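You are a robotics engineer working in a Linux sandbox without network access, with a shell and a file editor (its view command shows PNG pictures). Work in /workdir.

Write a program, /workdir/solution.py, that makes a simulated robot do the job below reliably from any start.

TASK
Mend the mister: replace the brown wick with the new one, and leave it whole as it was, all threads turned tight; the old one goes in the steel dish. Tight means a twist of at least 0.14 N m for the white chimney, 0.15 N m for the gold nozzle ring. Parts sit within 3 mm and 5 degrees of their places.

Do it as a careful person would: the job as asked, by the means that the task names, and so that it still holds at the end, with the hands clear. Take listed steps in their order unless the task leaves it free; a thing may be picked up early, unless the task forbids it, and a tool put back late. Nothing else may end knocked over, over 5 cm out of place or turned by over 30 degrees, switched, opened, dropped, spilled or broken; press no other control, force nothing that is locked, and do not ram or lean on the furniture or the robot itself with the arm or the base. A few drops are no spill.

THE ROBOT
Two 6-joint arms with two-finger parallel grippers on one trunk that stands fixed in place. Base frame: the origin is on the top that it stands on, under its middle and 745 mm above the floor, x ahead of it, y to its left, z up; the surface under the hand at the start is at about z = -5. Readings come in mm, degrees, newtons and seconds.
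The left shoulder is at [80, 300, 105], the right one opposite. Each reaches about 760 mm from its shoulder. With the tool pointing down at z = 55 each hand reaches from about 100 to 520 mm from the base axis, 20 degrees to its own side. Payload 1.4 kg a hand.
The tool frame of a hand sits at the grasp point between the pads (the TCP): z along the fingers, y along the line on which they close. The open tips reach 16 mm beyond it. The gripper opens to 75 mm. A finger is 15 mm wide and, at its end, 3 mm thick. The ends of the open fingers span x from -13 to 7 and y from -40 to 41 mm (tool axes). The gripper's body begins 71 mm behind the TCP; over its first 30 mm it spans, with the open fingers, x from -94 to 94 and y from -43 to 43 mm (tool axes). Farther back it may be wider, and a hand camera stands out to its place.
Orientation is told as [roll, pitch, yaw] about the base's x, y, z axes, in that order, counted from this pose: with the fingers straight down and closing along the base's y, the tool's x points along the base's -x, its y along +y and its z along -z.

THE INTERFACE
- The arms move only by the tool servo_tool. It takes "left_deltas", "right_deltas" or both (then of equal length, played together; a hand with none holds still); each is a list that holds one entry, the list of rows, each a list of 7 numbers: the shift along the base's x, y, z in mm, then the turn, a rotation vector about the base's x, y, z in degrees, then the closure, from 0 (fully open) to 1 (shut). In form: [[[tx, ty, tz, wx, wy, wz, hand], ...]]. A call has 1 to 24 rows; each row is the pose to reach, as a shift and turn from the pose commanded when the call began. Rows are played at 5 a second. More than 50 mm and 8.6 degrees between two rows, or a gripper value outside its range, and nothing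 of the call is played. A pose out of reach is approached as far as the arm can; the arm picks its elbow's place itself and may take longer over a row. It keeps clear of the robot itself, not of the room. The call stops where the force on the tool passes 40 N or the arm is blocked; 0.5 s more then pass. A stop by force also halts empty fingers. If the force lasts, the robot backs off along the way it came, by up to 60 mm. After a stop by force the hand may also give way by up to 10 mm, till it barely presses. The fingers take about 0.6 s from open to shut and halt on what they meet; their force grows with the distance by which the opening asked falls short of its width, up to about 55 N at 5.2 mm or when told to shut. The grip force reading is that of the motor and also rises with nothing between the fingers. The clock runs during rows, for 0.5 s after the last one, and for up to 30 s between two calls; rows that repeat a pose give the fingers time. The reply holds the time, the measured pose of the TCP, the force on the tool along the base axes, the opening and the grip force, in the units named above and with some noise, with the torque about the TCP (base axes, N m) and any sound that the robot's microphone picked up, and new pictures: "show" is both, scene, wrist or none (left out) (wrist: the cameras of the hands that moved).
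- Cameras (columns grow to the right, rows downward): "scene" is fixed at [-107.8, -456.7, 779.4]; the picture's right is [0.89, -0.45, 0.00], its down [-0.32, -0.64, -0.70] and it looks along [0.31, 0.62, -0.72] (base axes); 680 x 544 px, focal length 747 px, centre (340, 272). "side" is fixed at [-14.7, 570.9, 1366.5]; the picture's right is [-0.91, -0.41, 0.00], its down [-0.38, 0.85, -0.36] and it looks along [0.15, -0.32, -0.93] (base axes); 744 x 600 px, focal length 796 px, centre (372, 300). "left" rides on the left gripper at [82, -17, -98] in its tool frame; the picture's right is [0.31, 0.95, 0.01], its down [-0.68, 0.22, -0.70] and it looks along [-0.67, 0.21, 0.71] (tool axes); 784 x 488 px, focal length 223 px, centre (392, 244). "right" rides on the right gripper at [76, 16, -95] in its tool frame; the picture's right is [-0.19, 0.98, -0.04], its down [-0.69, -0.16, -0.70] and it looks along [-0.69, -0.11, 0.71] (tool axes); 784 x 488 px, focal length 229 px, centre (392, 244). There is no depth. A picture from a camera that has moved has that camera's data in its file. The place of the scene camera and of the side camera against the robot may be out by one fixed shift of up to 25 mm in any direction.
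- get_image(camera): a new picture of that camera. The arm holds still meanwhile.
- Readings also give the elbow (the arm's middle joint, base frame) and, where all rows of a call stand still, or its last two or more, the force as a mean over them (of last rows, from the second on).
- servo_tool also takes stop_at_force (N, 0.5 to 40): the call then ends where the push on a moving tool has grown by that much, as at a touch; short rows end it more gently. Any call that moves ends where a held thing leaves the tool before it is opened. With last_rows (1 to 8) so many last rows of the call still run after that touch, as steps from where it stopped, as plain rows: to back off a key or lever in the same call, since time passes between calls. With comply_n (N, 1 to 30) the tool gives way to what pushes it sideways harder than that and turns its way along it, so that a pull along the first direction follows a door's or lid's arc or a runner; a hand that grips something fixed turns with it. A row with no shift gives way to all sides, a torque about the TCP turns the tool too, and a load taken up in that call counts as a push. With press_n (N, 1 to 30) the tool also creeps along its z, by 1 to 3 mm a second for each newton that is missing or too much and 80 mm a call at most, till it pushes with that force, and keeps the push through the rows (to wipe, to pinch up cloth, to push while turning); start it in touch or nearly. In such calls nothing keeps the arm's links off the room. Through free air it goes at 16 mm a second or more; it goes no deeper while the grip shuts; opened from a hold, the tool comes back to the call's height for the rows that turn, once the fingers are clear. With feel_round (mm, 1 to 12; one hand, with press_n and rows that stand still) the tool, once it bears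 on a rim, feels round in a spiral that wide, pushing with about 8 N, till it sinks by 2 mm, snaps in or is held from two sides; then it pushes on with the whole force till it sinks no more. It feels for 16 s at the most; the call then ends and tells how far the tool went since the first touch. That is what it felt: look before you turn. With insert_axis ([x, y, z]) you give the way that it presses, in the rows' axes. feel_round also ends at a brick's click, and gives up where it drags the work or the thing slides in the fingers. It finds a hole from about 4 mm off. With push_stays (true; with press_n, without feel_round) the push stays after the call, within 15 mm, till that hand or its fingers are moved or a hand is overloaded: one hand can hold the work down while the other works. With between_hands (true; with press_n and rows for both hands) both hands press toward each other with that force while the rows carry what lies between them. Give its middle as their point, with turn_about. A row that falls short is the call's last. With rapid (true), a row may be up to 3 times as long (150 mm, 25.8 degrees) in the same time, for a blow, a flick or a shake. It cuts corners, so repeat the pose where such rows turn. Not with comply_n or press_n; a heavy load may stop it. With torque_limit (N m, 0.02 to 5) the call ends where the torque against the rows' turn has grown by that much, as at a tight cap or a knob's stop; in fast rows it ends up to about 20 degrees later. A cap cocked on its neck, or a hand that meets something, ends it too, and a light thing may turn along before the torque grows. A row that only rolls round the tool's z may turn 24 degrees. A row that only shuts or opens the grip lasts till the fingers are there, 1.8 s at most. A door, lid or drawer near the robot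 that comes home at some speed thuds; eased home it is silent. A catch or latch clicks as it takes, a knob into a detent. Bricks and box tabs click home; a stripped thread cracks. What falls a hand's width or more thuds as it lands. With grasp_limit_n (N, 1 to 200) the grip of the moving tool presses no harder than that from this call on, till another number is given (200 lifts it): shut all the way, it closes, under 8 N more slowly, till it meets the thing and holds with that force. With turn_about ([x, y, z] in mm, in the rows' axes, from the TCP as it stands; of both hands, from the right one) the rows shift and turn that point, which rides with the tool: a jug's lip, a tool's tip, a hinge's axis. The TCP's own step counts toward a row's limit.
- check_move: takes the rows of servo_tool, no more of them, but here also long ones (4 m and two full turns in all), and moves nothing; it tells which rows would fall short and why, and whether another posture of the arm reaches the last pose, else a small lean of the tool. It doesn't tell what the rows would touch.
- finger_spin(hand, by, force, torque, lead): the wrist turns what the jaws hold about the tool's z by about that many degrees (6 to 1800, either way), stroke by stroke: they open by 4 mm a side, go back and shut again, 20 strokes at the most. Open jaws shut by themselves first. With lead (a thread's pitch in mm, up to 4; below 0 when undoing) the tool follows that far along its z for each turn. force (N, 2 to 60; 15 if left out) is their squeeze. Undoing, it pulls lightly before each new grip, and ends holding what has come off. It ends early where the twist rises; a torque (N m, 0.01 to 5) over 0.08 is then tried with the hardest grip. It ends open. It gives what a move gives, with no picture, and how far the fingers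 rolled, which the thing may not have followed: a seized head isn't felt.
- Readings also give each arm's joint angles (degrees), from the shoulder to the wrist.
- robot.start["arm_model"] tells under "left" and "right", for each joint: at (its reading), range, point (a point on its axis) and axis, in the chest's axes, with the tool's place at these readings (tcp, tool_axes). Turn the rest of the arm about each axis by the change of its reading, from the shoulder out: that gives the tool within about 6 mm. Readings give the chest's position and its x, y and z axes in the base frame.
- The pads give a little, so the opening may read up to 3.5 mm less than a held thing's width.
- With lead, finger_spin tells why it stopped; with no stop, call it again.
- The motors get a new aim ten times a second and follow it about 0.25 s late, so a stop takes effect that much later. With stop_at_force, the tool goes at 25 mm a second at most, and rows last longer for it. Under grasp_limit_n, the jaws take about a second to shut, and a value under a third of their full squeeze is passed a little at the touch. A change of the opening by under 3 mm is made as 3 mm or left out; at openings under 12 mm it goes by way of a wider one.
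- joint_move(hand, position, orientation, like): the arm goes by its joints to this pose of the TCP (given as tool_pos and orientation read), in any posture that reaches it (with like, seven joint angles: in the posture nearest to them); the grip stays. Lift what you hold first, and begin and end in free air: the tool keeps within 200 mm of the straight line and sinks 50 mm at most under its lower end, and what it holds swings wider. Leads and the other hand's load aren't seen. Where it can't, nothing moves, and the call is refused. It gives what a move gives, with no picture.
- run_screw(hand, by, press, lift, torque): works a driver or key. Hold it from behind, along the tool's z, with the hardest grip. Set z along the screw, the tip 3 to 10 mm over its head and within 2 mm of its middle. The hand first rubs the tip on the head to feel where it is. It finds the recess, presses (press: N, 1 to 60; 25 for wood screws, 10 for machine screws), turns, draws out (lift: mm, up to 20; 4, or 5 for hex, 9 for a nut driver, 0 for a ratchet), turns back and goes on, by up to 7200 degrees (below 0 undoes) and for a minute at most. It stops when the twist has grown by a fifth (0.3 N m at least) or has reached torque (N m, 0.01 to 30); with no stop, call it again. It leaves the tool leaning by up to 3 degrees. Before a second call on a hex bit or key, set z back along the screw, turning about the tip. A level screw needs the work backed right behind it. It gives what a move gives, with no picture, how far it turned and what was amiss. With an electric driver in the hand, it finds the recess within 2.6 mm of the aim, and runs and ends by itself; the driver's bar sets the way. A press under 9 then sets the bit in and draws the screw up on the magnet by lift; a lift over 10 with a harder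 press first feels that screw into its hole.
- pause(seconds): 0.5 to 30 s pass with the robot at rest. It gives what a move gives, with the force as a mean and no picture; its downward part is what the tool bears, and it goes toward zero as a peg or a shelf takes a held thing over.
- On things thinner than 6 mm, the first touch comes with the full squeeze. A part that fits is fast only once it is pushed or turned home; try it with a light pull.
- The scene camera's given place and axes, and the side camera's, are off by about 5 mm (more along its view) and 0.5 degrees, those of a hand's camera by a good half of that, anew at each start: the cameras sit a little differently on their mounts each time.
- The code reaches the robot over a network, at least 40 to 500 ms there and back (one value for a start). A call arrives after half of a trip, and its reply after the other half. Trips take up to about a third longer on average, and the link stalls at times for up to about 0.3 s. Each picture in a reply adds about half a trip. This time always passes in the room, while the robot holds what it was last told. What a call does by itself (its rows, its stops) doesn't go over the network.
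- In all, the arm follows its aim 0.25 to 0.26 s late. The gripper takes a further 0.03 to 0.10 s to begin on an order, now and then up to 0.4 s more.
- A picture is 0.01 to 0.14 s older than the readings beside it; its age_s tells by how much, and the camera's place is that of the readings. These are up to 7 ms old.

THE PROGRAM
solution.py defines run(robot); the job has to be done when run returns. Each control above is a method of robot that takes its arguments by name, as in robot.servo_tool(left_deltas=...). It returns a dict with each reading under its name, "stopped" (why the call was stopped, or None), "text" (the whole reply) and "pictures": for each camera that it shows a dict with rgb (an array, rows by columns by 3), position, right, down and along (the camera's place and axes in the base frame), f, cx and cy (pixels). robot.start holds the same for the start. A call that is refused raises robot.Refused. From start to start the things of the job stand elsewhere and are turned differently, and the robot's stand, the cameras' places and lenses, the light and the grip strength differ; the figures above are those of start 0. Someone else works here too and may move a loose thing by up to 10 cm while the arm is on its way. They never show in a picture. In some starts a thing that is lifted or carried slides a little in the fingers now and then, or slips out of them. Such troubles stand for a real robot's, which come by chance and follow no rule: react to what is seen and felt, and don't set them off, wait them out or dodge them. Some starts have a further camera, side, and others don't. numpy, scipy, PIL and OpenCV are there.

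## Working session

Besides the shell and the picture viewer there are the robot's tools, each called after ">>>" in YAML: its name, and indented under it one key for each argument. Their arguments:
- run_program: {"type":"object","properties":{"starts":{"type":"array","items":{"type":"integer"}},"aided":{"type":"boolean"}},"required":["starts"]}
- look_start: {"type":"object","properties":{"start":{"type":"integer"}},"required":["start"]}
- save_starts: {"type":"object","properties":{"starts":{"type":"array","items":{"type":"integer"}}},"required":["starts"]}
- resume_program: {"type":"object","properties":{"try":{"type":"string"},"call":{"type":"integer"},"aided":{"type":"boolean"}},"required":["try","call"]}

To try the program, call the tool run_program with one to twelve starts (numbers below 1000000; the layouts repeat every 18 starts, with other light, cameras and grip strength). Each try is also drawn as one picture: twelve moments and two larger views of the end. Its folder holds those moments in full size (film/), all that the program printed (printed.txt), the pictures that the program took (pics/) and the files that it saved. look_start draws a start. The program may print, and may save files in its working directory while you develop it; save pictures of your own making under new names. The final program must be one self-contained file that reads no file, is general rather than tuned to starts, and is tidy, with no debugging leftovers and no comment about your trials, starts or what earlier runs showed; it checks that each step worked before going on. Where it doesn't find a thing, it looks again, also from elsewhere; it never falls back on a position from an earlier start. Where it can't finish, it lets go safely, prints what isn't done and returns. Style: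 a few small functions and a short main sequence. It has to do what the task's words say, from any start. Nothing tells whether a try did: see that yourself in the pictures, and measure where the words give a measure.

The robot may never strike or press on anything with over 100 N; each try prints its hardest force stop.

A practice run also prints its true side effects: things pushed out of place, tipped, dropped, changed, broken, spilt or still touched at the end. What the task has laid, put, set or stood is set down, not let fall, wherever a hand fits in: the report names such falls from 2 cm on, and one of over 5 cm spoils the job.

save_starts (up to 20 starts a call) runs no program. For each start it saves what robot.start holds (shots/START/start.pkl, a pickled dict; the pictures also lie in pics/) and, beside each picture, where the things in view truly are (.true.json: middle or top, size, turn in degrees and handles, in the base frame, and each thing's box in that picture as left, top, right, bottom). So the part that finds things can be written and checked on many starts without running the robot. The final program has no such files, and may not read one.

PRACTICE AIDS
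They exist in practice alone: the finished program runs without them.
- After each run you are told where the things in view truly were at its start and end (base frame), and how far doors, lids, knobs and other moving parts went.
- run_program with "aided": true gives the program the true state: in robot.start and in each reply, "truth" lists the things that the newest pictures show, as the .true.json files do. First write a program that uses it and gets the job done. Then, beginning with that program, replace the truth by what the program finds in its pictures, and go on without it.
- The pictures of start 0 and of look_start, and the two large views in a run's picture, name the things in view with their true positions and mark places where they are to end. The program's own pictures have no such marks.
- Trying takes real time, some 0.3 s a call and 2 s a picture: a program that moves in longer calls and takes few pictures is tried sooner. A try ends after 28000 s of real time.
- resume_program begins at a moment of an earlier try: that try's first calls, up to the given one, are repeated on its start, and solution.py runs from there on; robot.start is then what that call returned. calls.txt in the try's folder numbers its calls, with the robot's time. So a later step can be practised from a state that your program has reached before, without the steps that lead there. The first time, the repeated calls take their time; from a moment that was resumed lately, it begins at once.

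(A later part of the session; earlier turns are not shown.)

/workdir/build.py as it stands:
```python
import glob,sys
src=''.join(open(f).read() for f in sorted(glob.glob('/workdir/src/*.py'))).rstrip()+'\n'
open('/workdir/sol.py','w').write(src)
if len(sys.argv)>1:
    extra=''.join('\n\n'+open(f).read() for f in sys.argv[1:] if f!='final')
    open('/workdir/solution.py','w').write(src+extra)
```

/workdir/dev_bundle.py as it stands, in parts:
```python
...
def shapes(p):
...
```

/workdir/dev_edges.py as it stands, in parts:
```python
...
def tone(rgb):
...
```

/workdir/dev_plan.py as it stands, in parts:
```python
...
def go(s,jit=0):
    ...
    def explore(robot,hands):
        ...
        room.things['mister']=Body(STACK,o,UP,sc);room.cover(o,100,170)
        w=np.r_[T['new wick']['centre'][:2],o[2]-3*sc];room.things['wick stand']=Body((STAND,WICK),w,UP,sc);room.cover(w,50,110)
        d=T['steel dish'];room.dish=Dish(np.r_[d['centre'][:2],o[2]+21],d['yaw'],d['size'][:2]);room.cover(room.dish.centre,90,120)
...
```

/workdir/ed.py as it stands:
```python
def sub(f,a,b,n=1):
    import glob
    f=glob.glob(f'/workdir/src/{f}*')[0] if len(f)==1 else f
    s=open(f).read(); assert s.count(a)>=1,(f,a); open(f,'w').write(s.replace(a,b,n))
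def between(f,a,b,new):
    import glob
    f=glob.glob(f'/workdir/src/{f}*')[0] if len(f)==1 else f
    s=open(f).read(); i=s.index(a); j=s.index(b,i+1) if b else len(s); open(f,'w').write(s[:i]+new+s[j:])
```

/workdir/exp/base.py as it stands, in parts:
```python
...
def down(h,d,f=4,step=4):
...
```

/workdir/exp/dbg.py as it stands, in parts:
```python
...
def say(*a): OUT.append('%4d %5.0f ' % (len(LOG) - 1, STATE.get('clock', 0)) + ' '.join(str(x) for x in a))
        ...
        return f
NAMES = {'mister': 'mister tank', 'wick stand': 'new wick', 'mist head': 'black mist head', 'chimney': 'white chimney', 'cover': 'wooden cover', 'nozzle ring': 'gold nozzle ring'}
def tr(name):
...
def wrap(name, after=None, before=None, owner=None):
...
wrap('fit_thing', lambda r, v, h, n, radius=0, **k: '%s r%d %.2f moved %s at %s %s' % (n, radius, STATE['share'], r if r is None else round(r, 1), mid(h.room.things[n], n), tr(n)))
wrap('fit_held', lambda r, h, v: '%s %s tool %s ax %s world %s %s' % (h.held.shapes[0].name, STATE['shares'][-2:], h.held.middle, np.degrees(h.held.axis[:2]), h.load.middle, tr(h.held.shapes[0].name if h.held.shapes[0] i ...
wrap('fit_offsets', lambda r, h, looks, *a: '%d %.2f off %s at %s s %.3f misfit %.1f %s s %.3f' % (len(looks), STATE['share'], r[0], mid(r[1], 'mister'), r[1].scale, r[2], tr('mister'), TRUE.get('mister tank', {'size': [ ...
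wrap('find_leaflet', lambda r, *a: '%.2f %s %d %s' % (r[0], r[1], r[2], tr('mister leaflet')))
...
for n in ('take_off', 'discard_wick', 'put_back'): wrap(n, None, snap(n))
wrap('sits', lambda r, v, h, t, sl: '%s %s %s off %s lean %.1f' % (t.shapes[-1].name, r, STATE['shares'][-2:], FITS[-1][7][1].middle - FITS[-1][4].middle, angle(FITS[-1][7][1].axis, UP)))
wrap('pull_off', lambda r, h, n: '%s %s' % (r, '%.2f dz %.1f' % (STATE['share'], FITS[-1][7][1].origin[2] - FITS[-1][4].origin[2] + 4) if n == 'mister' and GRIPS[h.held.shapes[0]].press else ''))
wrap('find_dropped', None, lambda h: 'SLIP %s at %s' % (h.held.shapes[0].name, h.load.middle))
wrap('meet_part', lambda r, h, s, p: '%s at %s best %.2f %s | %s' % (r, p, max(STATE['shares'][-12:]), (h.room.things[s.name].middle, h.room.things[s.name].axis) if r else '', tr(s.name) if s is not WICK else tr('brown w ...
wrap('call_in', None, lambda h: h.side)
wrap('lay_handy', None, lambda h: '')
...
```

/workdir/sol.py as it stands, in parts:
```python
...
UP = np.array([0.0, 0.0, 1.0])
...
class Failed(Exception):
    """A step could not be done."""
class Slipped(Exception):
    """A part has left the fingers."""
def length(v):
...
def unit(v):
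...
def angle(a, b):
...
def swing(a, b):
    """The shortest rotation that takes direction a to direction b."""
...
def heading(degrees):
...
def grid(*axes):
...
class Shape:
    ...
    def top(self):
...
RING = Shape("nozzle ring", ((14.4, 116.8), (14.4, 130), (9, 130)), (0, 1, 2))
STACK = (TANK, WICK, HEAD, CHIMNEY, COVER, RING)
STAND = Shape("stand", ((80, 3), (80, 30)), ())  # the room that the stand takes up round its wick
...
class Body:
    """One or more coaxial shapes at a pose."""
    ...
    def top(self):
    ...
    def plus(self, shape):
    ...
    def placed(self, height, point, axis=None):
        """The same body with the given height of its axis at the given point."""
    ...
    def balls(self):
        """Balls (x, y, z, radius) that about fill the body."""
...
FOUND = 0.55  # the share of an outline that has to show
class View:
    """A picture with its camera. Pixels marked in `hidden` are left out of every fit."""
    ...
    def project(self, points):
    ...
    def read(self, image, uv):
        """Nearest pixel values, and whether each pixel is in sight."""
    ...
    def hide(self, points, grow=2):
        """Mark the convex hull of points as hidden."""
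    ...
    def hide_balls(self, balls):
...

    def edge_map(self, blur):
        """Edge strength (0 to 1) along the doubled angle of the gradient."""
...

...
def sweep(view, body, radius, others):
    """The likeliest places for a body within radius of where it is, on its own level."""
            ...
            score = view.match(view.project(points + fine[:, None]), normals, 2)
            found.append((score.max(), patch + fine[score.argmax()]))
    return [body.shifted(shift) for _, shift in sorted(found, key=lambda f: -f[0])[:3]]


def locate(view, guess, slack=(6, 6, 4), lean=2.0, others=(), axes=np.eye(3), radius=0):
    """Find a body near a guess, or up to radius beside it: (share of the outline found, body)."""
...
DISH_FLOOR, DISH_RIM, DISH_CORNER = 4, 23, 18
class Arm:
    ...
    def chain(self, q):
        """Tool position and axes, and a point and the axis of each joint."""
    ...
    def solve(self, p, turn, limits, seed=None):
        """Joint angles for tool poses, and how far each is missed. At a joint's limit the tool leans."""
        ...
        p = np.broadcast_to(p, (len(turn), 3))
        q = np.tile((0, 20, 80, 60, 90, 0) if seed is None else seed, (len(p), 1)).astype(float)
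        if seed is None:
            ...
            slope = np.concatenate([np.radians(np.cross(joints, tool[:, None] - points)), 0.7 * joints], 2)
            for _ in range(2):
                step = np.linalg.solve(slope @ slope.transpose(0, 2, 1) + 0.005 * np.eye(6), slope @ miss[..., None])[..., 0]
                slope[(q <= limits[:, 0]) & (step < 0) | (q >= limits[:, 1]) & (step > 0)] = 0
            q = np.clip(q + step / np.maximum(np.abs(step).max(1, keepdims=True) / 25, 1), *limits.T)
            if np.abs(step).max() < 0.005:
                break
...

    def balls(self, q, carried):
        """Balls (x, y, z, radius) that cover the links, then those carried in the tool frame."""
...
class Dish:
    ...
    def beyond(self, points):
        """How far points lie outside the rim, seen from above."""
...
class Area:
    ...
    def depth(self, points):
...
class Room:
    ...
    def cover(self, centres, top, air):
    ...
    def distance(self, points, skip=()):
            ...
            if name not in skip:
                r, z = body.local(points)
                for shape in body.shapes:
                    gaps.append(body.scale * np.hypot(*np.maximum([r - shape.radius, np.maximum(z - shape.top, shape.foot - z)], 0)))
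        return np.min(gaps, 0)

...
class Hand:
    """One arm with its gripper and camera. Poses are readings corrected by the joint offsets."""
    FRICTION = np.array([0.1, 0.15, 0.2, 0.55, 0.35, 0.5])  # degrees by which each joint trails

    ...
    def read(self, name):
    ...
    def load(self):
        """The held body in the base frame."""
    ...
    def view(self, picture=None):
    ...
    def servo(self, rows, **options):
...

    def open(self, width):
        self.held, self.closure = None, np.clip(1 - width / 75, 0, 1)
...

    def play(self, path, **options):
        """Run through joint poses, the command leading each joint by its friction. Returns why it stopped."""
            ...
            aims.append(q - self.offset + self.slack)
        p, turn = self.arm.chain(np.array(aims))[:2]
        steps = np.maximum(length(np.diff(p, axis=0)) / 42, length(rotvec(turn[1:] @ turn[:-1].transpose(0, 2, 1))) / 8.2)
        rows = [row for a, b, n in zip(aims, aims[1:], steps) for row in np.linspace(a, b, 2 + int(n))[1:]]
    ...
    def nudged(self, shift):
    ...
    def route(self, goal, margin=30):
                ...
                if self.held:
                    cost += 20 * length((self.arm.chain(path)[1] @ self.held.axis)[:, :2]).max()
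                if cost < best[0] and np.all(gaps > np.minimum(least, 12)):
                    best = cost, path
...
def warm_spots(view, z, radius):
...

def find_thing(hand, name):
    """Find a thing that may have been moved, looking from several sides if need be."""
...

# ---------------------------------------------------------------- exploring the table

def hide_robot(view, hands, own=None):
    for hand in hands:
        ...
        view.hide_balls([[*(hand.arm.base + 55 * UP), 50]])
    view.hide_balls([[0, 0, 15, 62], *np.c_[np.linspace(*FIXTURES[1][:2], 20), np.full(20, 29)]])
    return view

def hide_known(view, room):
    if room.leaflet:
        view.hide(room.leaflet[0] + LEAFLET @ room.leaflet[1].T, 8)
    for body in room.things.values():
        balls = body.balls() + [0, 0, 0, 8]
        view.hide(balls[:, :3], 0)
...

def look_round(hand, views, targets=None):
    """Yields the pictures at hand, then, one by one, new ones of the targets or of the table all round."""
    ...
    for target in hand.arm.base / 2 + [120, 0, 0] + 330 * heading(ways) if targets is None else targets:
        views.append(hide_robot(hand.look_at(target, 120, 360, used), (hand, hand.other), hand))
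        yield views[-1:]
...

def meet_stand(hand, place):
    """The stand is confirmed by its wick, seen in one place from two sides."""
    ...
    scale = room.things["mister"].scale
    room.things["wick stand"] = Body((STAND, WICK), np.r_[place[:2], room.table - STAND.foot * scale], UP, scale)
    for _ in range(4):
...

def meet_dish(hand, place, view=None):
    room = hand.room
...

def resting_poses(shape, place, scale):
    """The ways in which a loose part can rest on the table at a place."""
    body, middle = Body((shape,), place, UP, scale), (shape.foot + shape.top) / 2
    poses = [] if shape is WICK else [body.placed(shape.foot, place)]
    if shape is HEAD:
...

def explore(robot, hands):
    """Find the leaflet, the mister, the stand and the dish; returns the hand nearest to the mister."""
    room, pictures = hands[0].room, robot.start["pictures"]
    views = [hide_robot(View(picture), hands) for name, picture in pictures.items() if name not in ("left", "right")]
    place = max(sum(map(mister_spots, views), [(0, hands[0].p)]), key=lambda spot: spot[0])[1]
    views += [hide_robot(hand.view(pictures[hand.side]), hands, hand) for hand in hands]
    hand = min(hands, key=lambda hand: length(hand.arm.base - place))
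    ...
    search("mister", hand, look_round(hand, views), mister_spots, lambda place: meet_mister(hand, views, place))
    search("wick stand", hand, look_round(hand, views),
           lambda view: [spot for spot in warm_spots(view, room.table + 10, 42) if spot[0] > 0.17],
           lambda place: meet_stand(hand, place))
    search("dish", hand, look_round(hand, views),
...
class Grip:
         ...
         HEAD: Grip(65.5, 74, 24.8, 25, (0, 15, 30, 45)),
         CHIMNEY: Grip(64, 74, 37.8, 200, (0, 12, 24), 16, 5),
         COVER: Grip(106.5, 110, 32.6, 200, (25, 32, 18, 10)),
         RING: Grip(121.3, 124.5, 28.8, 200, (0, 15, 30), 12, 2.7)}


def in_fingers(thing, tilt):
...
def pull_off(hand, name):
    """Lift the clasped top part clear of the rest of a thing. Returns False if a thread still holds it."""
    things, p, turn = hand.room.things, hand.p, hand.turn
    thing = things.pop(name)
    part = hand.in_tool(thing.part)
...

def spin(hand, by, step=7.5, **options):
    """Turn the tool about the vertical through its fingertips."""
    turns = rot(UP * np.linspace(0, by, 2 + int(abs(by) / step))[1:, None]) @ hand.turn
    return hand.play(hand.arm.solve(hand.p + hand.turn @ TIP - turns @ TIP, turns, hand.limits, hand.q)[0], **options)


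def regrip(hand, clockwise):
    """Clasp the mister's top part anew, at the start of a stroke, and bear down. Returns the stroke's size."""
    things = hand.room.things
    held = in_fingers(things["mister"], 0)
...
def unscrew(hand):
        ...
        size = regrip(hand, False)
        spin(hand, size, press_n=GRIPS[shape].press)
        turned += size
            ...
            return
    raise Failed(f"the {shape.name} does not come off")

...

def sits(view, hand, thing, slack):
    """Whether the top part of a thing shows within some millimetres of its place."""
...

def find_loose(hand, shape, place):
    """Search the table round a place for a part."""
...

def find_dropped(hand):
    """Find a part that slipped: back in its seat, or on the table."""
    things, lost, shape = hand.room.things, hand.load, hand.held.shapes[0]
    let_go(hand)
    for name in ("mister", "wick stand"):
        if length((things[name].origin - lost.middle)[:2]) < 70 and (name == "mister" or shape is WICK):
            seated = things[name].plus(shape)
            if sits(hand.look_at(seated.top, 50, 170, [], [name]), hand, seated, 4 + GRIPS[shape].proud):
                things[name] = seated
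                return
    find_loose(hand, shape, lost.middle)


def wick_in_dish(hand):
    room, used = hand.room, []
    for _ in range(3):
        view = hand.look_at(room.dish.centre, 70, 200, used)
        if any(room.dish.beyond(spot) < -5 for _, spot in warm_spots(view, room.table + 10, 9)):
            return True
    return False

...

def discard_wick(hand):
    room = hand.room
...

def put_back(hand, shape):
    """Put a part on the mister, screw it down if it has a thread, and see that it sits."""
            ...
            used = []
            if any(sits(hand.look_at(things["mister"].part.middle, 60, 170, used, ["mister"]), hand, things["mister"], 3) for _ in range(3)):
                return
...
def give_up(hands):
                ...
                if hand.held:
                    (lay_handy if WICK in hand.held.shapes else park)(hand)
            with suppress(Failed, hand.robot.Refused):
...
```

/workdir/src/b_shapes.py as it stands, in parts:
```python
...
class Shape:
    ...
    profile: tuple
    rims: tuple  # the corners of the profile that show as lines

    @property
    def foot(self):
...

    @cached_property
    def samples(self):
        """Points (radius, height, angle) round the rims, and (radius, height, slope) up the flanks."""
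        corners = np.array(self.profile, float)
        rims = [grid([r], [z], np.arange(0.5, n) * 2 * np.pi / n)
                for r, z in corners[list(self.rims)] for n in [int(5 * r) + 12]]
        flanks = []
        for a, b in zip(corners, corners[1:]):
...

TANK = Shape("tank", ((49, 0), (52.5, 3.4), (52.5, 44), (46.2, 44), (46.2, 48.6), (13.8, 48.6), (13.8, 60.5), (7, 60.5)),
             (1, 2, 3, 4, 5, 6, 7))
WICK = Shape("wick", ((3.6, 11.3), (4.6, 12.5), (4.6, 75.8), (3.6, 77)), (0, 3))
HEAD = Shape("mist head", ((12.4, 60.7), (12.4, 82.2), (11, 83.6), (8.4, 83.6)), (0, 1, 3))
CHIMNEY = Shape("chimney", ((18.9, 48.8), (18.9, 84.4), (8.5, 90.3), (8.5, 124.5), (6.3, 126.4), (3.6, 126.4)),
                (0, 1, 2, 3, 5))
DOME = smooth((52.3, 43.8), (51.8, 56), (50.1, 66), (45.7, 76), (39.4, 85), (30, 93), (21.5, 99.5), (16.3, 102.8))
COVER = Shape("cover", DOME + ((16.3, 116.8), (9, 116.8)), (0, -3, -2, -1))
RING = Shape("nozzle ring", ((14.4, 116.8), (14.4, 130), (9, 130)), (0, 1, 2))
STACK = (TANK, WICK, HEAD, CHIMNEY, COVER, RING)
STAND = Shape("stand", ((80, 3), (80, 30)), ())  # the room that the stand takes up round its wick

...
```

```bash
cd /workdir && python3 - <<'E'
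from ed import *
# shapes: blocks and colours
sub('b','''    rims: tuple  # the corners of the profile that show as lines
''','''    rims: tuple  # the corners of the profile that show as lines
    tints: tuple = ()  # its colours against the table's: (brightness, warmth) as logarithms
''')
sub('b','''    @cached_property
    def samples''','''    @cached_property
    def drums(self):
        """Radii and top heights of a few cylinders that fill the shape."""
        return np.array(self.profile[:-4:1 + len(self.profile) // 9] + self.profile[-4:]).T

    @cached_property
    def samples''')
between('b','TANK = Shape','STACK =','''TANK = Shape("tank", ((49, 0), (52.5, 3.4), (52.5, 44), (46.2, 44), (46.2, 48.6), (13.8, 48.6), (13.8, 60.5), (7, 60.5)),
             (1, 2, 3, 4, 5, 6, 7))
WICK = Shape("wick", ((3.6, 11.3), (4.6, 12.5), (4.6, 75.8), (3.6, 77)), (0, 3), ((-0.15, 0), (-0.45, 0.55)))
HEAD = Shape("mist head", ((12.4, 60.7), (12.4, 82.2), (11, 83.6), (8.4, 83.6)), (0, 1, 3), ((-0.95, 0),))
CHIMNEY = Shape("chimney", ((18.9, 48.8), (18.9, 84.4), (8.5, 90.3), (8.5, 124.5), (6.3, 126.4), (3.6, 126.4)),
                (0, 1, 2, 3, 5), ((0, 0),))
DOME = smooth((52.3, 43.8), (51.8, 56), (50.1, 66), (45.7, 76), (39.4, 85), (30, 93), (21.5, 99.5), (16.3, 102.8))
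COVER = Shape("cover", DOME + ((16.3, 116.8), (9, 116.8)), (0, -3, -2, -1), ((-0.35, 0.55),))
RING = Shape("nozzle ring", ((14.4, 116.8), (14.4, 130), (9, 130)), (0, 1, 2), ((-0.5, 0.7),))
''')
sub('b','''STAND = Shape("stand", ((80, 3), (80, 30)), ())''','''STAND = Shape("stand", ((85, 3), (85, 11.3), (45, 11.3), (45, 34)), ())''')
sub('d','''                    gaps.append(body.scale * np.hypot(*np.maximum([r - shape.radius, np.maximum(z - shape.top, shape.foot - z)], 0)))
''','''                    out = [r - shape.drums[0], np.maximum(z - shape.drums[1], shape.foot - z)]
                    gaps.append(body.scale * np.hypot(*np.maximum(out, 0)).min(-1))
''')
sub('d','r, z = body.local(points)','r, z = body.local(points[..., None, :])')
sub('d','q = np.tile((0, 20, 80, 60, 90, 0) if seed is None else seed, (len(p), 1)).astype(float)','q = np.zeros((len(p), 6)) + ((0, 20, 80, 60, 90, 0) if seed is None else seed)')
sub('e','[0.1, 0.15, 0.2, 0.55, 0.35, 0.5]','[0.03, 0.1, 0.1, 0.5, 0.3, 0.5]')
sub('e','''        p, turn = self.arm.chain(np.array(aims))[:2]
''','''        if np.abs(np.diff(aims, axis=0)).max() > 35:
            raise Failed(f"the {self.side} arm would have to swing round")
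        p, turn = self.arm.chain(np.array(aims))[:2]
''')
between('e','    def open(self','    def play(','''    def ease(self, free=0.0):
        """Take back the push with which the hand bears down."""
        for _ in range(2):
            push = self.read("ft_force")[2] - free
            if push > 5:
                self.play([self.nudged(push / 4.5 * UP)])

    def open(self, width):
        self.held = None
        self.ease()
        self.closure = np.clip(1 - width / 75, 0, 1)
        self.servo(np.zeros((1, 6)))

    def shut(self, squeeze):
        self.closure = 1
        for _ in range(3):
            if not self.servo(np.zeros((2, 6)), grasp_limit_n=squeeze):
                break

''')
sub('g','''    for _ in range(2):
        push = hand.read("ft_force")[2] - free
        if push > 4:
            hand.play([hand.nudged(push / 4.5 * UP)])
''','''    hand.ease(free)
''')
sub('g','CHIMNEY: Grip(64,','CHIMNEY: Grip(70,')
between('g','def spin(','def regrip','''def spin(hand, by, step=7.5, **options):
    """Turn the tool about the vertical through its fingertips."""
    angles = np.linspace(0, by, 2 + int(abs(by) / step))[1:, None]
    turns, roll = rot(UP * angles) @ hand.turn, hand.arm.chain(hand.q[None])[3][0, 5, 2] * np.eye(6)[5]
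    path = hand.arm.solve(hand.p + hand.turn @ TIP - turns @ TIP, turns, hand.limits, hand.q + angles * roll)[0]
    return hand.play(path, **options)


''')
between('g','        spin(hand, size, press_n=GRIPS[shape].press)','    raise Failed(f"the {shape.name} does not come off")','''        jammed = spin(hand, size, press_n=GRIPS[shape].press, **({"torque_limit": 0.3} if turned > 500 else {}))
        turned += size
        if (jammed or turned > 950) and pull_off(hand, "mister"):
            return
''')
sub('g','''    things, p, turn = hand.room.things, hand.p, hand.turn
    thing = things.pop(name)''','''    hand.ease()
    things, p, turn = hand.room.things, hand.p, hand.turn
    thing = things.pop(name)''')
# colour check
sub('c','''    def edge_map(self''','''    def off_colour(self, body):
        """How far the colour of a part, against that of the table round it, is from what it should be (1: too far)."""
        shape = body.shapes[-1]
        heights = np.linspace(shape.foot, shape.top, 14)[2:-1]
        radii = 0.8 * body.scale * np.interp(heights, *np.transpose(shape.profile)[::-1])
        out = unit(np.cross(np.cross(body.axis, self.eye - body.middle), body.axis))
        table = body.middle * [1, 1, 0] + heading(np.arange(0, 1080, 10)) * np.linspace(70, 130, 108)[:, None]
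        tones = [self.read(self.tone, self.project(points)) for points in (body.at(heights[:, None]) + np.outer(radii, out), table)]
        if min(seen.sum() for _, seen in tones) < 3:
            return 0.0
        tint = np.subtract(*(np.median(tone[seen], 0) for tone, seen in tones))
        return length(([tint.mean(), tint[0] - tint[2]] - np.array(shape.tints)) / [0.55, 0.35]).min()

    def edge_map(self''')
sub('c','''            found.append((score.max(), patch + fine[score.argmax()]))
    return [body.shifted(shift) for _, shift in sorted(found, key=lambda f: -f[0])[:3]]''','''            best = body.shifted(patch + fine[score.argmax()])
            found.append((score.max() - (TANK not in body.shapes and view.off_colour(best) > 1), best))
    return [best for score, best in sorted(found, key=lambda f: -f[0])[:3] if score > 0]''')
E
grep -n "Shape(" src/b_shapes.py | head -3
```

```text
52:TANK = Shape("tank", ((49, 0), (52.5, 3.4), (52.5, 44), (46.2, 44), (46.2, 48.6), (13.8, 48.6), (13.8, 60.5), (7, 60.5)),
54:WICK = Shape("wick", ((3.6, 11.3), (4.6, 12.5), (4.6, 75.8), (3.6, 77)), (0, 3), ((-0.15, 0), (-0.45, 0.55)))
55:HEAD = Shape("mist head", ((12.4, 60.7), (12.4, 82.2), (11, 83.6), (8.4, 83.6)), (0, 1, 3), ((-0.95, 0),))
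```

```bash
cd /workdir && python3 - <<'E'
from ed import *
sub('b',''', (0, 3), ((-0.15, 0), (-0.45, 0.55)))''',''', (0, 3), (-0.15, 0))
OLD_WICK = replace(WICK, name="old wick", tint=(-0.45, 0.55))''')
sub('b','Shape("wick"','Shape("new wick"')
for a in ('-0.95, 0','0, 0','-0.35, 0.55','-0.5, 0.7'): sub('b','((%s),))'%a,'(%s))'%a)
sub('b','''    tints: tuple = ()  # its colours against the table's: (brightness, warmth) as logarithms''','''    tint: tuple = (0, 0)  # its brightness and warmth against the table's, as logarithms''')
sub('b','STACK = (TANK, WICK,','STACK = (TANK, OLD_WICK,')
sub('c','np.array(shape.tints)) / [0.55, 0.35]).min()','np.array(shape.tint)) / [0.6, 0.35])')
between('f','def find_thing','# ---------------------------------------------------------------- exploring','')
sub('f','''def hide_known(view, room):
''','''def hide_known(view, room, skip=()):
''')
between('f','    for body in room.things.values():\n        balls = body.balls()','def look_round','''    for name, body in room.things.items():
        if name not in skip:
            view.hide(np.vstack([body.at(z) + (r + 4) * body.scale * heading(np.arange(0, 360, 30)) @ swing(UP, body.axis).T
                                 for shape in body.shapes for r, z in shape.drums.T]))
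    return view


''')
between('f','def meet_stand','def meet_dish','''def plate_spots(view, room):
    return [spot for spot in warm_spots(view, room.table + 10, 42) if spot[0] > 0.17]


def meet_stand(hand, place):
    """The stand is confirmed by its wooden plate and by the wick on it, seen in one place from two sides."""
    room, things, used, seen = hand.room, hand.room.things, [], []
    stand = Body((STAND, WICK), place, UP, things["mister"].scale)
    things["stand"] = stand.placed(STAND.foot, np.r_[place[:2], room.table])
    for attempt in range(6):
        view = hide_robot(hand.look_at(things["stand"].at(45), 50, 190, used, ["stand"]), hand)
        plates = [spot for _, spot in plate_spots(hide_known(view, room, ["stand"]), room) if length(spot - place) < 150]
        if attempt and not plates and not seen:
            break
        for plate in plates[:1]:
            things["stand"] = stand.placed(STAND.foot, np.r_[plate[:2], room.table])
            if fit_thing(view, hand, "stand", 30) is not None:
                if any(length(things["stand"].origin - old) < 9 for old in seen):
                    room.cover(plate, 60, 110)
                    return True
                seen.append(things["stand"].origin)
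    del things["stand"]
    return False


''')
sub('f','''    search("wick stand", hand, look_round(hand, views),
           lambda view: [spot for spot in warm_spots(view, room.table + 10, 42) if spot[0] > 0.17],
''','''    search("stand", hand, look_round(hand, views), lambda view: plate_spots(view, room),
''')
between('f','def hide_robot','    view.hide_balls([[0, 0, 15','''def hide_robot(view, hand, own=True):
    """Mark the robot as hidden in a picture, which is that hand's own or a fixed camera's."""
    for each in (hand, hand.other):
        view.hide_balls(each.balls(each.q[None])[0, :8 if own and each is hand else None])
        view.hide(each.arm.base + grid([-45, 45], [-108, 108], [0, 15]))
        view.hide_balls([[*(each.arm.base + 55 * UP), 50]])
''')
import re
s=open('src/f_find.py').read()
s=s.replace(', (hand, hand.other), hand)',', hand)').replace('hide_robot(View(picture), hands)','hide_robot(View(picture), hands[0], False)').replace('), hands, hand) for','), hand) for')
open('src/f_find.py','w').write(s)
between('f','def resting_poses','def explore','')
s=open('src/f_find.py').read().rstrip()+'''


# ---------------------------------------------------------------- finding things again

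def resting_poses(shape, place, scale):
    """The ways in which a loose part can rest at a place."""
    body, middle = Body((shape,), place, UP, scale), (shape.foot + shape.top) / 2
    poses = [body.placed(shape.foot, place)]
    if shape is HEAD:
        poses.append(body.placed(shape.top, place, -UP))
    if shape is not COVER:
        poses += [body.placed(middle, place + shape.radius * scale * UP, way)
                  for way in heading(np.arange(0, 360 if shape in (HEAD, CHIMNEY, RING) else 180, 15))]
    return poses


def fit_loose(view, hand, shape, place, radius):
    """The resting pose of a part near a place that fits a picture best: (share of the outline found, part)."""
    things = hand.room.things
    others = [body for body in things.values() if STAND not in body.shapes and length(body.middle - place) < 200]
    starts = [start for pose in resting_poses(shape, place, things["mister"].scale) for start in sweep(view, pose, radius, others)[:1]]
    fits = [locate(view, start, (4, 4, 3), 2 if start.axis[2] else 5, others) for start in starts]
    return max([fit for fit in fits if view.off_colour(fit[1]) < 1] + [(0, None)], key=lambda fit: fit[0])


def meet_part(hand, shape, place):
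    """A loose part is confirmed by its outline, seen in one place from two sides."""
    used, seen = [], []
    for _ in range(4):
        view = hide_robot(hand.look_at(place + 10 * UP, 45, 130 + shape.radius, used), hand)
        share, part = fit_loose(hide_known(view, hand.room, hand.room.things), hand, shape, place, 10 if seen else 45)
        if share > 0.62:
            if any(length(part.middle - old.middle) < 8 and abs(part.axis @ old.axis) > 0.9 for old in seen):
                hand.room.things[shape.name] = settled(hand, part)
                return True
            place = np.r_[part.middle[:2], place[2]]
            seen.append(part)
        elif not seen:
            break
    return False


def settled(hand, part):
    """The part set exactly upright or level. Where its ends look alike, the one nearer to the arm is its top."""
    shape = part.shapes[0]
    axis = UP * np.sign(part.axis[2]) if abs(part.axis[2]) > 0.5 else unit(part.axis * [1, 1, 0])
    if shape not in (HEAD, CHIMNEY) and not axis[2]:
        axis *= np.sign(axis @ (hand.arm.base - part.middle))
    return part.placed((shape.foot + shape.top) / 2, part.middle, axis)


def find_loose(hand, shape, place):
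    """Search for a part round a place: on the table, and on what stands there."""
    room, things, place = hand.room, hand.room.things, np.r_[place[:2], hand.room.table]
    ledges = [things["mister"].at(CHIMNEY.foot), things["stand"].at(WICK.foot), np.r_[room.dish.centre[:2], room.table + DISH_FLOOR]]
    targets = place + np.vstack([0 * UP, 0 * UP, 170 * heading(np.arange(0, 720, 144))])

    def propose(view):
        spots = [(score, spot - 8 * UP) for score, spot in odd_spots(view, room.table + 8)
                 if room.top.depth(spot) > -80 and room.dish.beyond(spot) > 5]
        return [(score * np.exp(-length(spot - place) / 200), spot) for score, spot in spots + [(0.15, ledge) for ledge in ledges]]

    room.floor = room.table + shape.top - shape.foot + 10
    try:
        search(shape.name, hand, look_round(hand, [], targets, 270), propose, lambda spot: meet_part(hand, shape, spot))
    finally:
        room.floor = room.table


def find_again(hand, name):
    """Find a thing that may have been moved, looking from several sides if need be."""
    things, used = hand.room.things, []
    thing = things[name]
    if name == "stand":
        if meet_stand(hand, thing.origin):
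            return
        things[name] = thing.rest
    else:
        for distance in (200, 260, 300, 260, 330)[:5 if name == "mister" else 2]:
            view = hand.look_at(thing.middle, 60, distance, used, [name])
            if any(fit_thing(view, hand, name, radius) is not None for radius in (20, 130)):
                return
        if name == "mister":
            raise Failed("the mister is not to be seen")
        del things[name]
    find_loose(hand, thing.shapes[-1], thing.middle)


'''
s=s.replace('def look_round(hand, views, targets=None):','def look_round(hand, views, targets=None, distance=360):').replace('target, 120, 360, used','target, 120, distance, used')
open('src/f_find.py','w').write(s)
between('g','def find_loose','def wick_in_dish','''def find_dropped(hand):
    """Find a part that slipped: back in its seat, or loose."""
    things, lost, shape, used = hand.room.things, hand.load, hand.held.shapes[0], []
    let_go(hand)
    for _ in range(2 if length((things["mister"].origin - lost.middle)[:2]) < 70 + shape.radius else 0):
        bare, things["mister"] = things["mister"], things["mister"].plus(shape)
        view = hand.look_at(bare.top, 60, 190, used, ["mister"])
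        fit_thing(view, hand, "mister", 30)
        if sits(view, things["mister"], 4 + 1.3 * GRIPS[shape].proud):
            return
        things["mister"] = bare
        fit_thing(view, hand, "mister", 30)
    if shape is WICK and length((things["stand"].origin - lost.middle)[:2]) < 30:
        things["stand"] = things["stand"].plus(WICK)
        find_again(hand, "stand")
    else:
        find_loose(hand, shape, lost.middle)


''')
between('g','def sits','def find_dropped','''def sits(view, mister, slack=3.5):
    """Whether the mister's top part shows within some millimetres of its place."""
    rest = locate(view, mister.rest, (3, 3, 2), 1, [mister.part])[1]
    seat = rest.plus(mister.shapes[-1]).part
    share, part = locate(view, seat, (2, 2, slack), 2.5, [rest])
    return share > FOUND and length(part.middle - seat.middle) < slack and angle(part.axis, UP) < 5


''')
s=open('src/g_job.py').read()
s=s.replace('find_thing','find_again').replace('"wick stand"','"stand"').replace('["mister"]), hand, things["mister"], 3)','["mister"]), things["mister"])')
a,b=s.index('def discard_wick'),s.index('def put_back');s=s[:a]+s[a:b].replace('WICK','OLD_WICK')+s[b:]
s=s.replace('''(0, 15, 30), 12, 2.7)}
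''','''(0, 15, 30), 12, 2.7)}
GRIPS[OLD_WICK] = GRIPS[WICK]
''').replace('(lay_handy if WICK in hand.held.shapes else park)','(lay_handy if hand.held.shapes[0] in (WICK, OLD_WICK) else park)')
open('src/g_job.py','w').write(s)
sub('e','''                    cost += 20 * length((self.arm.chain(path)[1] @ self.held.axis)[:, :2]).max()
''','''                    p, turn = self.arm.chain(path)[:2]
                    cost += 20 * length((turn @ self.held.axis)[:, :2]).max() + 3 * (self.room.top.depth(p) < 20).sum()
''')
for f in ('dev_plan.py','exp/dbg.py'):
    s=open(f).read().replace("things['wick stand']","things['stand']").replace("'wick stand' in h.room","'stand' in h.room").replace("'wick stand': 'new wick'","'stand': 'new wick', 'old wick': 'brown wick'");open(f,'w').write(s)
sub('dev_plan.py','is WICK else','is OLD_WICK else')
between('exp/dbg.py',"wrap('fit_held'","wrap('fit_offsets'","""wrap('fit_held', lambda r, h, v: '%s %s tool %s ax %s world %s %s' % (h.held.shapes[0].name, STATE['shares'][-2:], h.held.middle, np.degrees(h.held.axis[:2]), h.load.middle, tr(h.held.shapes[0].name)))
""")
sub('exp/dbg.py',"lambda r, v, h, t, sl:","lambda r, v, t, *sl:")
between('exp/dbg.py',"wrap('meet_part'","wrap('call_in'","""wrap('fit_loose', lambda r, v, h, s, p, rad: 'at %s r%d %.2f %s | %s' % (p, rad, r[0], '%s ax%s col %.1f' % (r[1].middle, r[1].axis, v.off_colour(r[1])) if r[1] else '', tr(s.name)))
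wrap('find_again', None, lambda h, n: n)
""")
E
cat > exp/drop.py <<'E'
# forced slips: each part is let fall once, at a random moment of one of its carries
import random as _random
_play = Hand.play
DROPS = {}
def play(h, path, **k):
    if 'rng' not in DROPS:
        DROPS['rng'] = R = _random.Random(int(abs(h.camera).sum() * 1000) + SEED)
        DROPS['at'] = {s.name: R.choice([0, 1]) * (s not in (WICK, OLD_WICK)) for s in PARTS}
    name = h.held and h.held.shapes[0].name
    if name in DROPS['at'] and DROPS.get('travel') and len(path) > 3:
        DROPS['at'][name] -= 1
        if DROPS['at'][name] < 0:
            del DROPS['at'][name]; n = DROPS['rng'].randrange(1, min(len(path), 22)); servo = h.robot.servo_tool
            def slack(**k):
                for row in k[h.side + '_deltas'][0][n:]: row[6] = float(1 - (h.width + 7) / 75)
                return servo(**k)
            h.robot.servo_tool = slack
            try: _play(h, path[:n + 1])
            finally: del h.robot.servo_tool
            say('FORCED', name, n, len(path)); raise Slipped()
    return _play(h, path, **k)
Hand.play = play
_travel = Hand.travel
def travel(h, goals):
    DROPS['travel'] = True
    try: return _travel(h, goals)
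    finally: DROPS['travel'] = False
Hand.travel = travel
SEED = 0
PARTS = (RING, COVER, CHIMNEY, HEAD, WICK, OLD_WICK)
E
python3 build.py exp/dbg.py exp/drop.py && python3 -m pyflakes sol.py; export OMP_NUM_THREADS=1 OPENBLAS_NUM_THREADS=1 && (timeout 550 python3 dev_plan.py 0 3 4 8 > o1.txt 2>&1 & timeout 550 python3 dev_plan.py 9 11 17 > o2.txt 2>&1; wait); cat o1.txt o2.txt | sed 's/\.//g; s/  */ /g' | cut -c1-420
```

```text
0 l | nozzle@[315 315] g37 [t25 g75] | cover@[285 180] g48 | chimne@[315 45] g46 [t0 g74] | mist h@[300 -60] g39 [t30 g65] | old wi@[289 536] g11 fall8 [t30 g50] | new wi@[179 45] g67 [t0 g44] | mist h@[179 45] g84 [t0 g48] | chimne@[179 45] g94 [t25 g50] | cover@[179 45] g62 [t0 g44] | nozzle@[179 45] g92 rows 1280 11s
3 l | nozzle@[255 270] g37 [t25 g23] | cover@[165 0] g43 | chimne@[ 90 105] g21 [t0 g50] | mist h@[255 60] g23 [t30 g45] | old wi@[140 482] g16 fall11 [t30 g29] | new wi@[202 157] g45 [t0 g18] | mist h@[202 157] g50 [t0 g24] | chimne@[202 157] g51 [t25 g71] | cover@[202 157] g24 [t0 g20] | nozzle@[202 157] g56 rows 1400 12s
4 r | nozzle@[270 -45] g37 [t25 g72] | cover@[225 120] g83 | chimne@[105 60] g34 [t0 g58] | mist h@[ 285 -105] g20 OTHER [t30 g41] | old wi@[172 447] g17 fall11 [t30 g44] | new wi@[140 -49] g67 [t0 g17] | mist h@[140 -49] g62 [t0 g33] | chimne@[140 -49] g66 [t25 g46] | cover@[140 -49] g37 [t0 g32] | nozzle@[140 -49] g80 rows 1344 11s
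8 l | nozzle@[315 375] g37 [t25 g48] | cover@[195 195] g28 | chimne@[255 300] g44 [t0 g48] | mist h@[105 -30] g22 [t30 g54] | old wi@[186 519] g11 fall9 OTHER [t30 g16] | new wi@[112 81] g56 [t0 g19] | mist h@[112 81] g53 [t0 g39] | chimne@[112 81] g53 [t25 g52] | cover@[112 81] g28 [t0 g42] | nozzle@[112 81] g57 rows 1436 13s
9 l | nozzle@[135 45] g37 [t32 g18] | cover@[315 285] g48 | chimne@[240 45] g42 [t0 g55] | mist h@[300 135] g28 [t30 g40] | old wi@[194 467] g7 fall8 [t30 g60] | new wi@[186 173] g40 [t0 g28] | mist h@[186 173] g54 [t0 g46] | chimne@[186 173] g56 [t32 g48] | cover@[186 173] g18 [t0 g32] | nozzle@[186 173] g47 rows 1322 11s
11 l | nozzle@[255 90] g37 [t10 g20] | cover@[375 180] g81 R90 | chimne@[180 75] g34 [t0 g52] | mist h@[300 270] g37 [t0 g52] | old wi@[668 170] g18 fall15 [t0 g34] | new wi@[193 202] g51 [t0 g37] | mist h@[193 202] g51 [t0 g32] | chimne@[193 202] g53 [t10 g51] | cover@[193 202] g20 [t0 g34] | nozzle@[193 202] g49 rows 1330 11s
17 r | nozzle@[ -30 -150] g28 [t25 g86] | cover@[ 210 -195] g43 | chimne@[ 90 -120] g21 [t0 g78] | mist h@[180 60] g25 [t30 g50] | old wi@[ 162 -489] g11 fall8 OTHER [t30 g49] | new wi@[170 -44] g51 [t0 g21] | mist h@[170 -44] g84 [t12 g25] | chimne@[170 -44] g91 [t25 g47] | cover@[170 -44] g60 [t0 g26] | nozzle@[170 -44] g82 rows 1514 15s
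python3.13: No module named pyflakes
```

>>> run_program:
  starts: [2,5,6,8,12,14]
  aided: true

```text
start 2: the program ran to its end; ended at 802 s after 382 calls; force stops 0; side effects: none; picture: runs/018_start2/film.png
truly, at the start (base frame, mm): mister tank middle [339.0, 163.0, 28.0], turned -130.0 degrees; new wick middle [207.0, 206.0, 39.0], turned -117.0 degrees; wooden cover middle [339.0, 163.0, 80.0], turned -130.0 degrees; white chimney middle [339.0, 163.0, 88.0], turned -130.0 degrees; gold nozzle ring middle [339.0, 163.0, 125.0], turned -130.0 degrees; mist dish top [746.0, 62.0, 0.0], turned 162.0 degrees; mister leaflet middle [459.0, -159.0, 129.0], turned 175.0 degrees; wick stand middle [180.0, 214.0, 12.0], turned -143.0 degrees; steel dish middle [746.0, 62.0, 7.0], turned 162.0 degrees
truly, at the end (base frame, mm): mister tank middle [339.0, 164.0, 28.0], turned -128.0 degrees; new wick middle [251.0, 187.0, 1.0], turned -167.0 degrees; black mist head middle [459.0, -40.0, 9.0], turned -177.0 degrees; wooden cover middle [151.0, 27.0, 34.0], turned -162.0 degrees; white chimney middle [478.0, 132.0, 14.0], turned -52.0 degrees; gold nozzle ring middle [272.0, 56.0, 3.0], turned 82.0 degrees; brown wick middle [759.0, 62.0, 5.0], turned 141.0 degrees; mist dish top [747.0, 62.0, 0.0], turned 162.0 degrees; mister leaflet middle [459.0, -159.0, 129.0], turned 175.0 degrees; wick stand middle [180.0, 214.0, 12.0], turned -143.0 degrees
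The mister is not mended: the left arm has no free way.
[' chimney at ', ' mist head a', ' old wick at', ' new wick at']  382   801 END cpu 109 pics 71

start 5: the program ran to its end; ended at 465 s after 185 calls; force stops 0; side effects: none; picture: runs/018_start5/film.png
truly, at the start (base frame, mm): mister tank middle [375.0, 241.0, 31.0], turned 149.0 degrees; new wick middle [162.0, 167.0, 43.0], turned -164.0 degrees; wooden cover middle [375.0, 241.0, 84.0], turned 149.0 degrees; white chimney middle [375.0, 241.0, 91.0], turned 149.0 degrees; gold nozzle ring middle [375.0, 241.0, 129.0], turned 149.0 degrees; mist dish top [735.0, 180.0, 4.0], turned 171.0 degrees; mister leaflet middle [454.0, -116.0, 133.0], turned 174.0 degrees; wick stand middle [150.0, 150.0, 16.0], turned -160.0 degrees; steel dish middle [735.0, 180.0, 11.0], turned 171.0 degrees
truly, at the end (base frame, mm): mister tank middle [375.0, 241.0, 31.0], turned 149.0 degrees; new wick middle [162.0, 167.0, 43.0], turned -164.0 degrees; wooden cover middle [318.0, 142.0, 58.0], turned 150.0 degrees; white chimney middle [375.0, 241.0, 91.0], turned 149.0 degrees; gold nozzle ring middle [375.0, 8.0, 7.0], turned 161.0 degrees; mist dish top [735.0, 180.0, 4.0], turned 171.0 degrees; mister leaflet middle [454.0, -116.0, 133.0], turned 174.0 degrees; wick stand middle [150.0, 150.0, 16.0], turned -160.0 degrees
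The mister is not mended: the cover was not found.
[' nozzle ring', ' cover at [3']  185   465 END cpu 84 pics 48

start 6: the program ran to its end; ended at 652 s after 298 calls; force stops 0; side effects: mist wick old was dropped, not set down; picture: runs/018_start6/film.png
truly, at the start (base frame, mm): mister tank middle [152.0, 42.0, 27.0], turned -130.0 degrees; new wick middle [36.0, -112.0, 39.0], turned -177.0 degrees; wooden cover middle [152.0, 42.0, 81.0], turned -130.0 degrees; white chimney middle [152.0, 42.0, 88.0], turned -130.0 degrees; gold nozzle ring middle [152.0, 42.0, 127.0], turned -130.0 degrees; mist dish top [249.0, 414.0, -2.0], turned -106.0 degrees; steel dish middle [249.0, 414.0, 5.0], turned -106.0 degrees; mister leaflet middle [472.0, 64.0, 127.0], turned -113.0 degrees; wick stand middle [50.0, -127.0, 11.0], turned -86.0 degrees
truly, at the end (base frame, mm): mister tank middle [154.0, 44.0, 27.0], turned -126.0 degrees; new wick middle [36.0, -114.0, 39.0], turned -175.0 degrees; black mist head middle [268.0, 59.0, 6.0], turned -103.0 degrees; wooden cover middle [253.0, 179.0, 34.0], turned -40.0 degrees; white chimney middle [56.0, -61.0, 13.0], turned 106.0 degrees; gold nozzle ring middle [344.0, 282.0, 1.0], turned -156.0 degrees; brown wick middle [316.0, 179.0, 23.0], turned -110.0 degrees; mist dish top [249.0, 414.0, -2.0], turned -106.0 degrees; mister leaflet middle [472.0, 64.0, 127.0], turned -113.0 degrees; steel dish middle [249.0, 414.0, 5.0], turned -106.0 degrees; wick stand middle [49.0, -128.0, 11.0], turned -87.0 degrees
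The mister is not mended: the left arm has no free way.
[' chimney at ', ' old wick at']  298   652 END cpu 82 pics 49

start 8: the program ran to its end; ended at 811 s after 354 calls; force stops 0; side effects: none; picture: runs/018_start8/film.png
truly, at the start (base frame, mm): mister tank middle [112.0, 81.0, 28.0], turned -130.0 degrees; new wick middle [-39.0, -88.0, 39.0], turned 15.0 degrees; wooden cover middle [112.0, 81.0, 81.0], turned -130.0 degrees; white chimney middle [112.0, 81.0, 88.0], turned -130.0 degrees; gold nozzle ring middle [112.0, 81.0, 126.0], turned -130.0 degrees; mist dish top [211.0, 494.0, 0.0], turned -133.0 degrees; steel dish middle [211.0, 494.0, 7.0], turned -133.0 degrees; mister leaflet middle [314.0, 3.0, 129.0], turned -117.0 degrees; wick stand middle [-43.0, -111.0, 12.0], turned -106.0 degrees
truly, at the end (base frame, mm): 
The mister is not mended: the left arm has no free way.
[' nozzle ring', ' cover at [1', ' chimney at ', ' old wick at']  354   810 END cpu 105 pics 77

start 12: the program ran to its end; ended at 433 s after 201 calls; force stops 0; side effects: none; picture: runs/018_start12/film.png
truly, at the start (base frame, mm): mister tank middle [145.0, 75.0, 30.0], turned -155.0 degrees; new wick middle [89.0, -102.0, 41.0], turned 114.0 degrees; wooden cover middle [145.0, 75.0, 82.0], turned -155.0 degrees; white chimney middle [145.0, 75.0, 89.0], turned -155.0 degrees; gold nozzle ring middle [145.0, 75.0, 126.0], turned -155.0 degrees; mist dish top [168.0, 553.0, 2.0], turned -57.0 degrees; mister leaflet middle [450.0, 201.0, 131.0], turned -97.0 degrees; steel dish middle [168.0, 553.0, 9.0], turned -57.0 degrees; wick stand middle [105.0, -120.0, 15.0], turned -81.0 degrees
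truly, at the end (base frame, mm): mister tank middle [140.0, 89.0, 30.0], turned -155.0 degrees; new wick middle [89.0, -102.0, 41.0], turned 114.0 degrees; wooden cover middle [164.0, 103.0, 106.0], turned -152.0 degrees; white chimney middle [140.0, 89.0, 89.0], turned -155.0 degrees; gold nozzle ring middle [261.0, 332.0, 5.0], turned 179.0 degrees; mist dish top [168.0, 553.0, 2.0], turned -57.0 degrees; mister leaflet middle [450.0, 201.0, 131.0], turned -97.0 degrees; wick stand middle [105.0, -120.0, 15.0], turned -81.0 degrees; steel dish middle [168.0, 553.0, 9.0], turned -57.0 degrees
The mister is not mended: the mister is not to be seen.
[' cover at [1', ' cover at [1', ' cover at [2']  201   433 END cpu 73 pics 45

start 14: the program ran to its end; ended at 751 s after 350 calls; force stops 0; side effects: none; picture: runs/018_start14/film.png
truly, at the start (base frame, mm): mister tank middle [220.0, -111.0, 24.0], turned -90.0 degrees; new wick middle [144.0, -484.0, 36.0], turned 102.0 degrees; wooden cover middle [220.0, -111.0, 77.0], turned -90.0 degrees; white chimney middle [220.0, -111.0, 85.0], turned -90.0 degrees; gold nozzle ring middle [220.0, -111.0, 123.0], turned -90.0 degrees; mist dish top [157.0, 130.0, -3.0], turned -78.0 degrees; mister leaflet middle [464.0, -226.0, 126.0], turned -85.0 degrees; wick stand middle [125.0, -478.0, 9.0], turned -74.0 degrees; steel dish middle [157.0, 130.0, 3.0], turned -78.0 degrees
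truly, at the end (base frame, mm): mister tank middle [220.0, -112.0, 24.0], turned -92.0 degrees; new wick middle [244.0, -376.0, -2.0], turned 161.0 degrees; black mist head middle [132.0, -118.0, 5.0], turned -111.0 degrees; wooden cover middle [233.0, -289.0, 31.0], turned -43.0 degrees; white chimney middle [273.0, -396.0, 34.0], turned 112.0 degrees; gold nozzle ring middle [115.0, -50.0, 0.0], turned 165.0 degrees; brown wick middle [159.0, 99.0, 2.0], turned -148.0 degrees; mist dish top [156.0, 129.0, -3.0], turned -78.0 degrees; mister leaflet middle [464.0, -226.0, 126.0], turned -85.0 degrees; steel dish middle [156.0, 129.0, 3.0], turned -78.0 degrees; wick stand middle [125.0, -478.0, 9.0], turned -74.0 degrees
The mister is not mended: the right arm has no free way.
[' chimney at ', ' mist head a', ' old wick at', ' new wick at']  350   751 END cpu 107 pics 71
```

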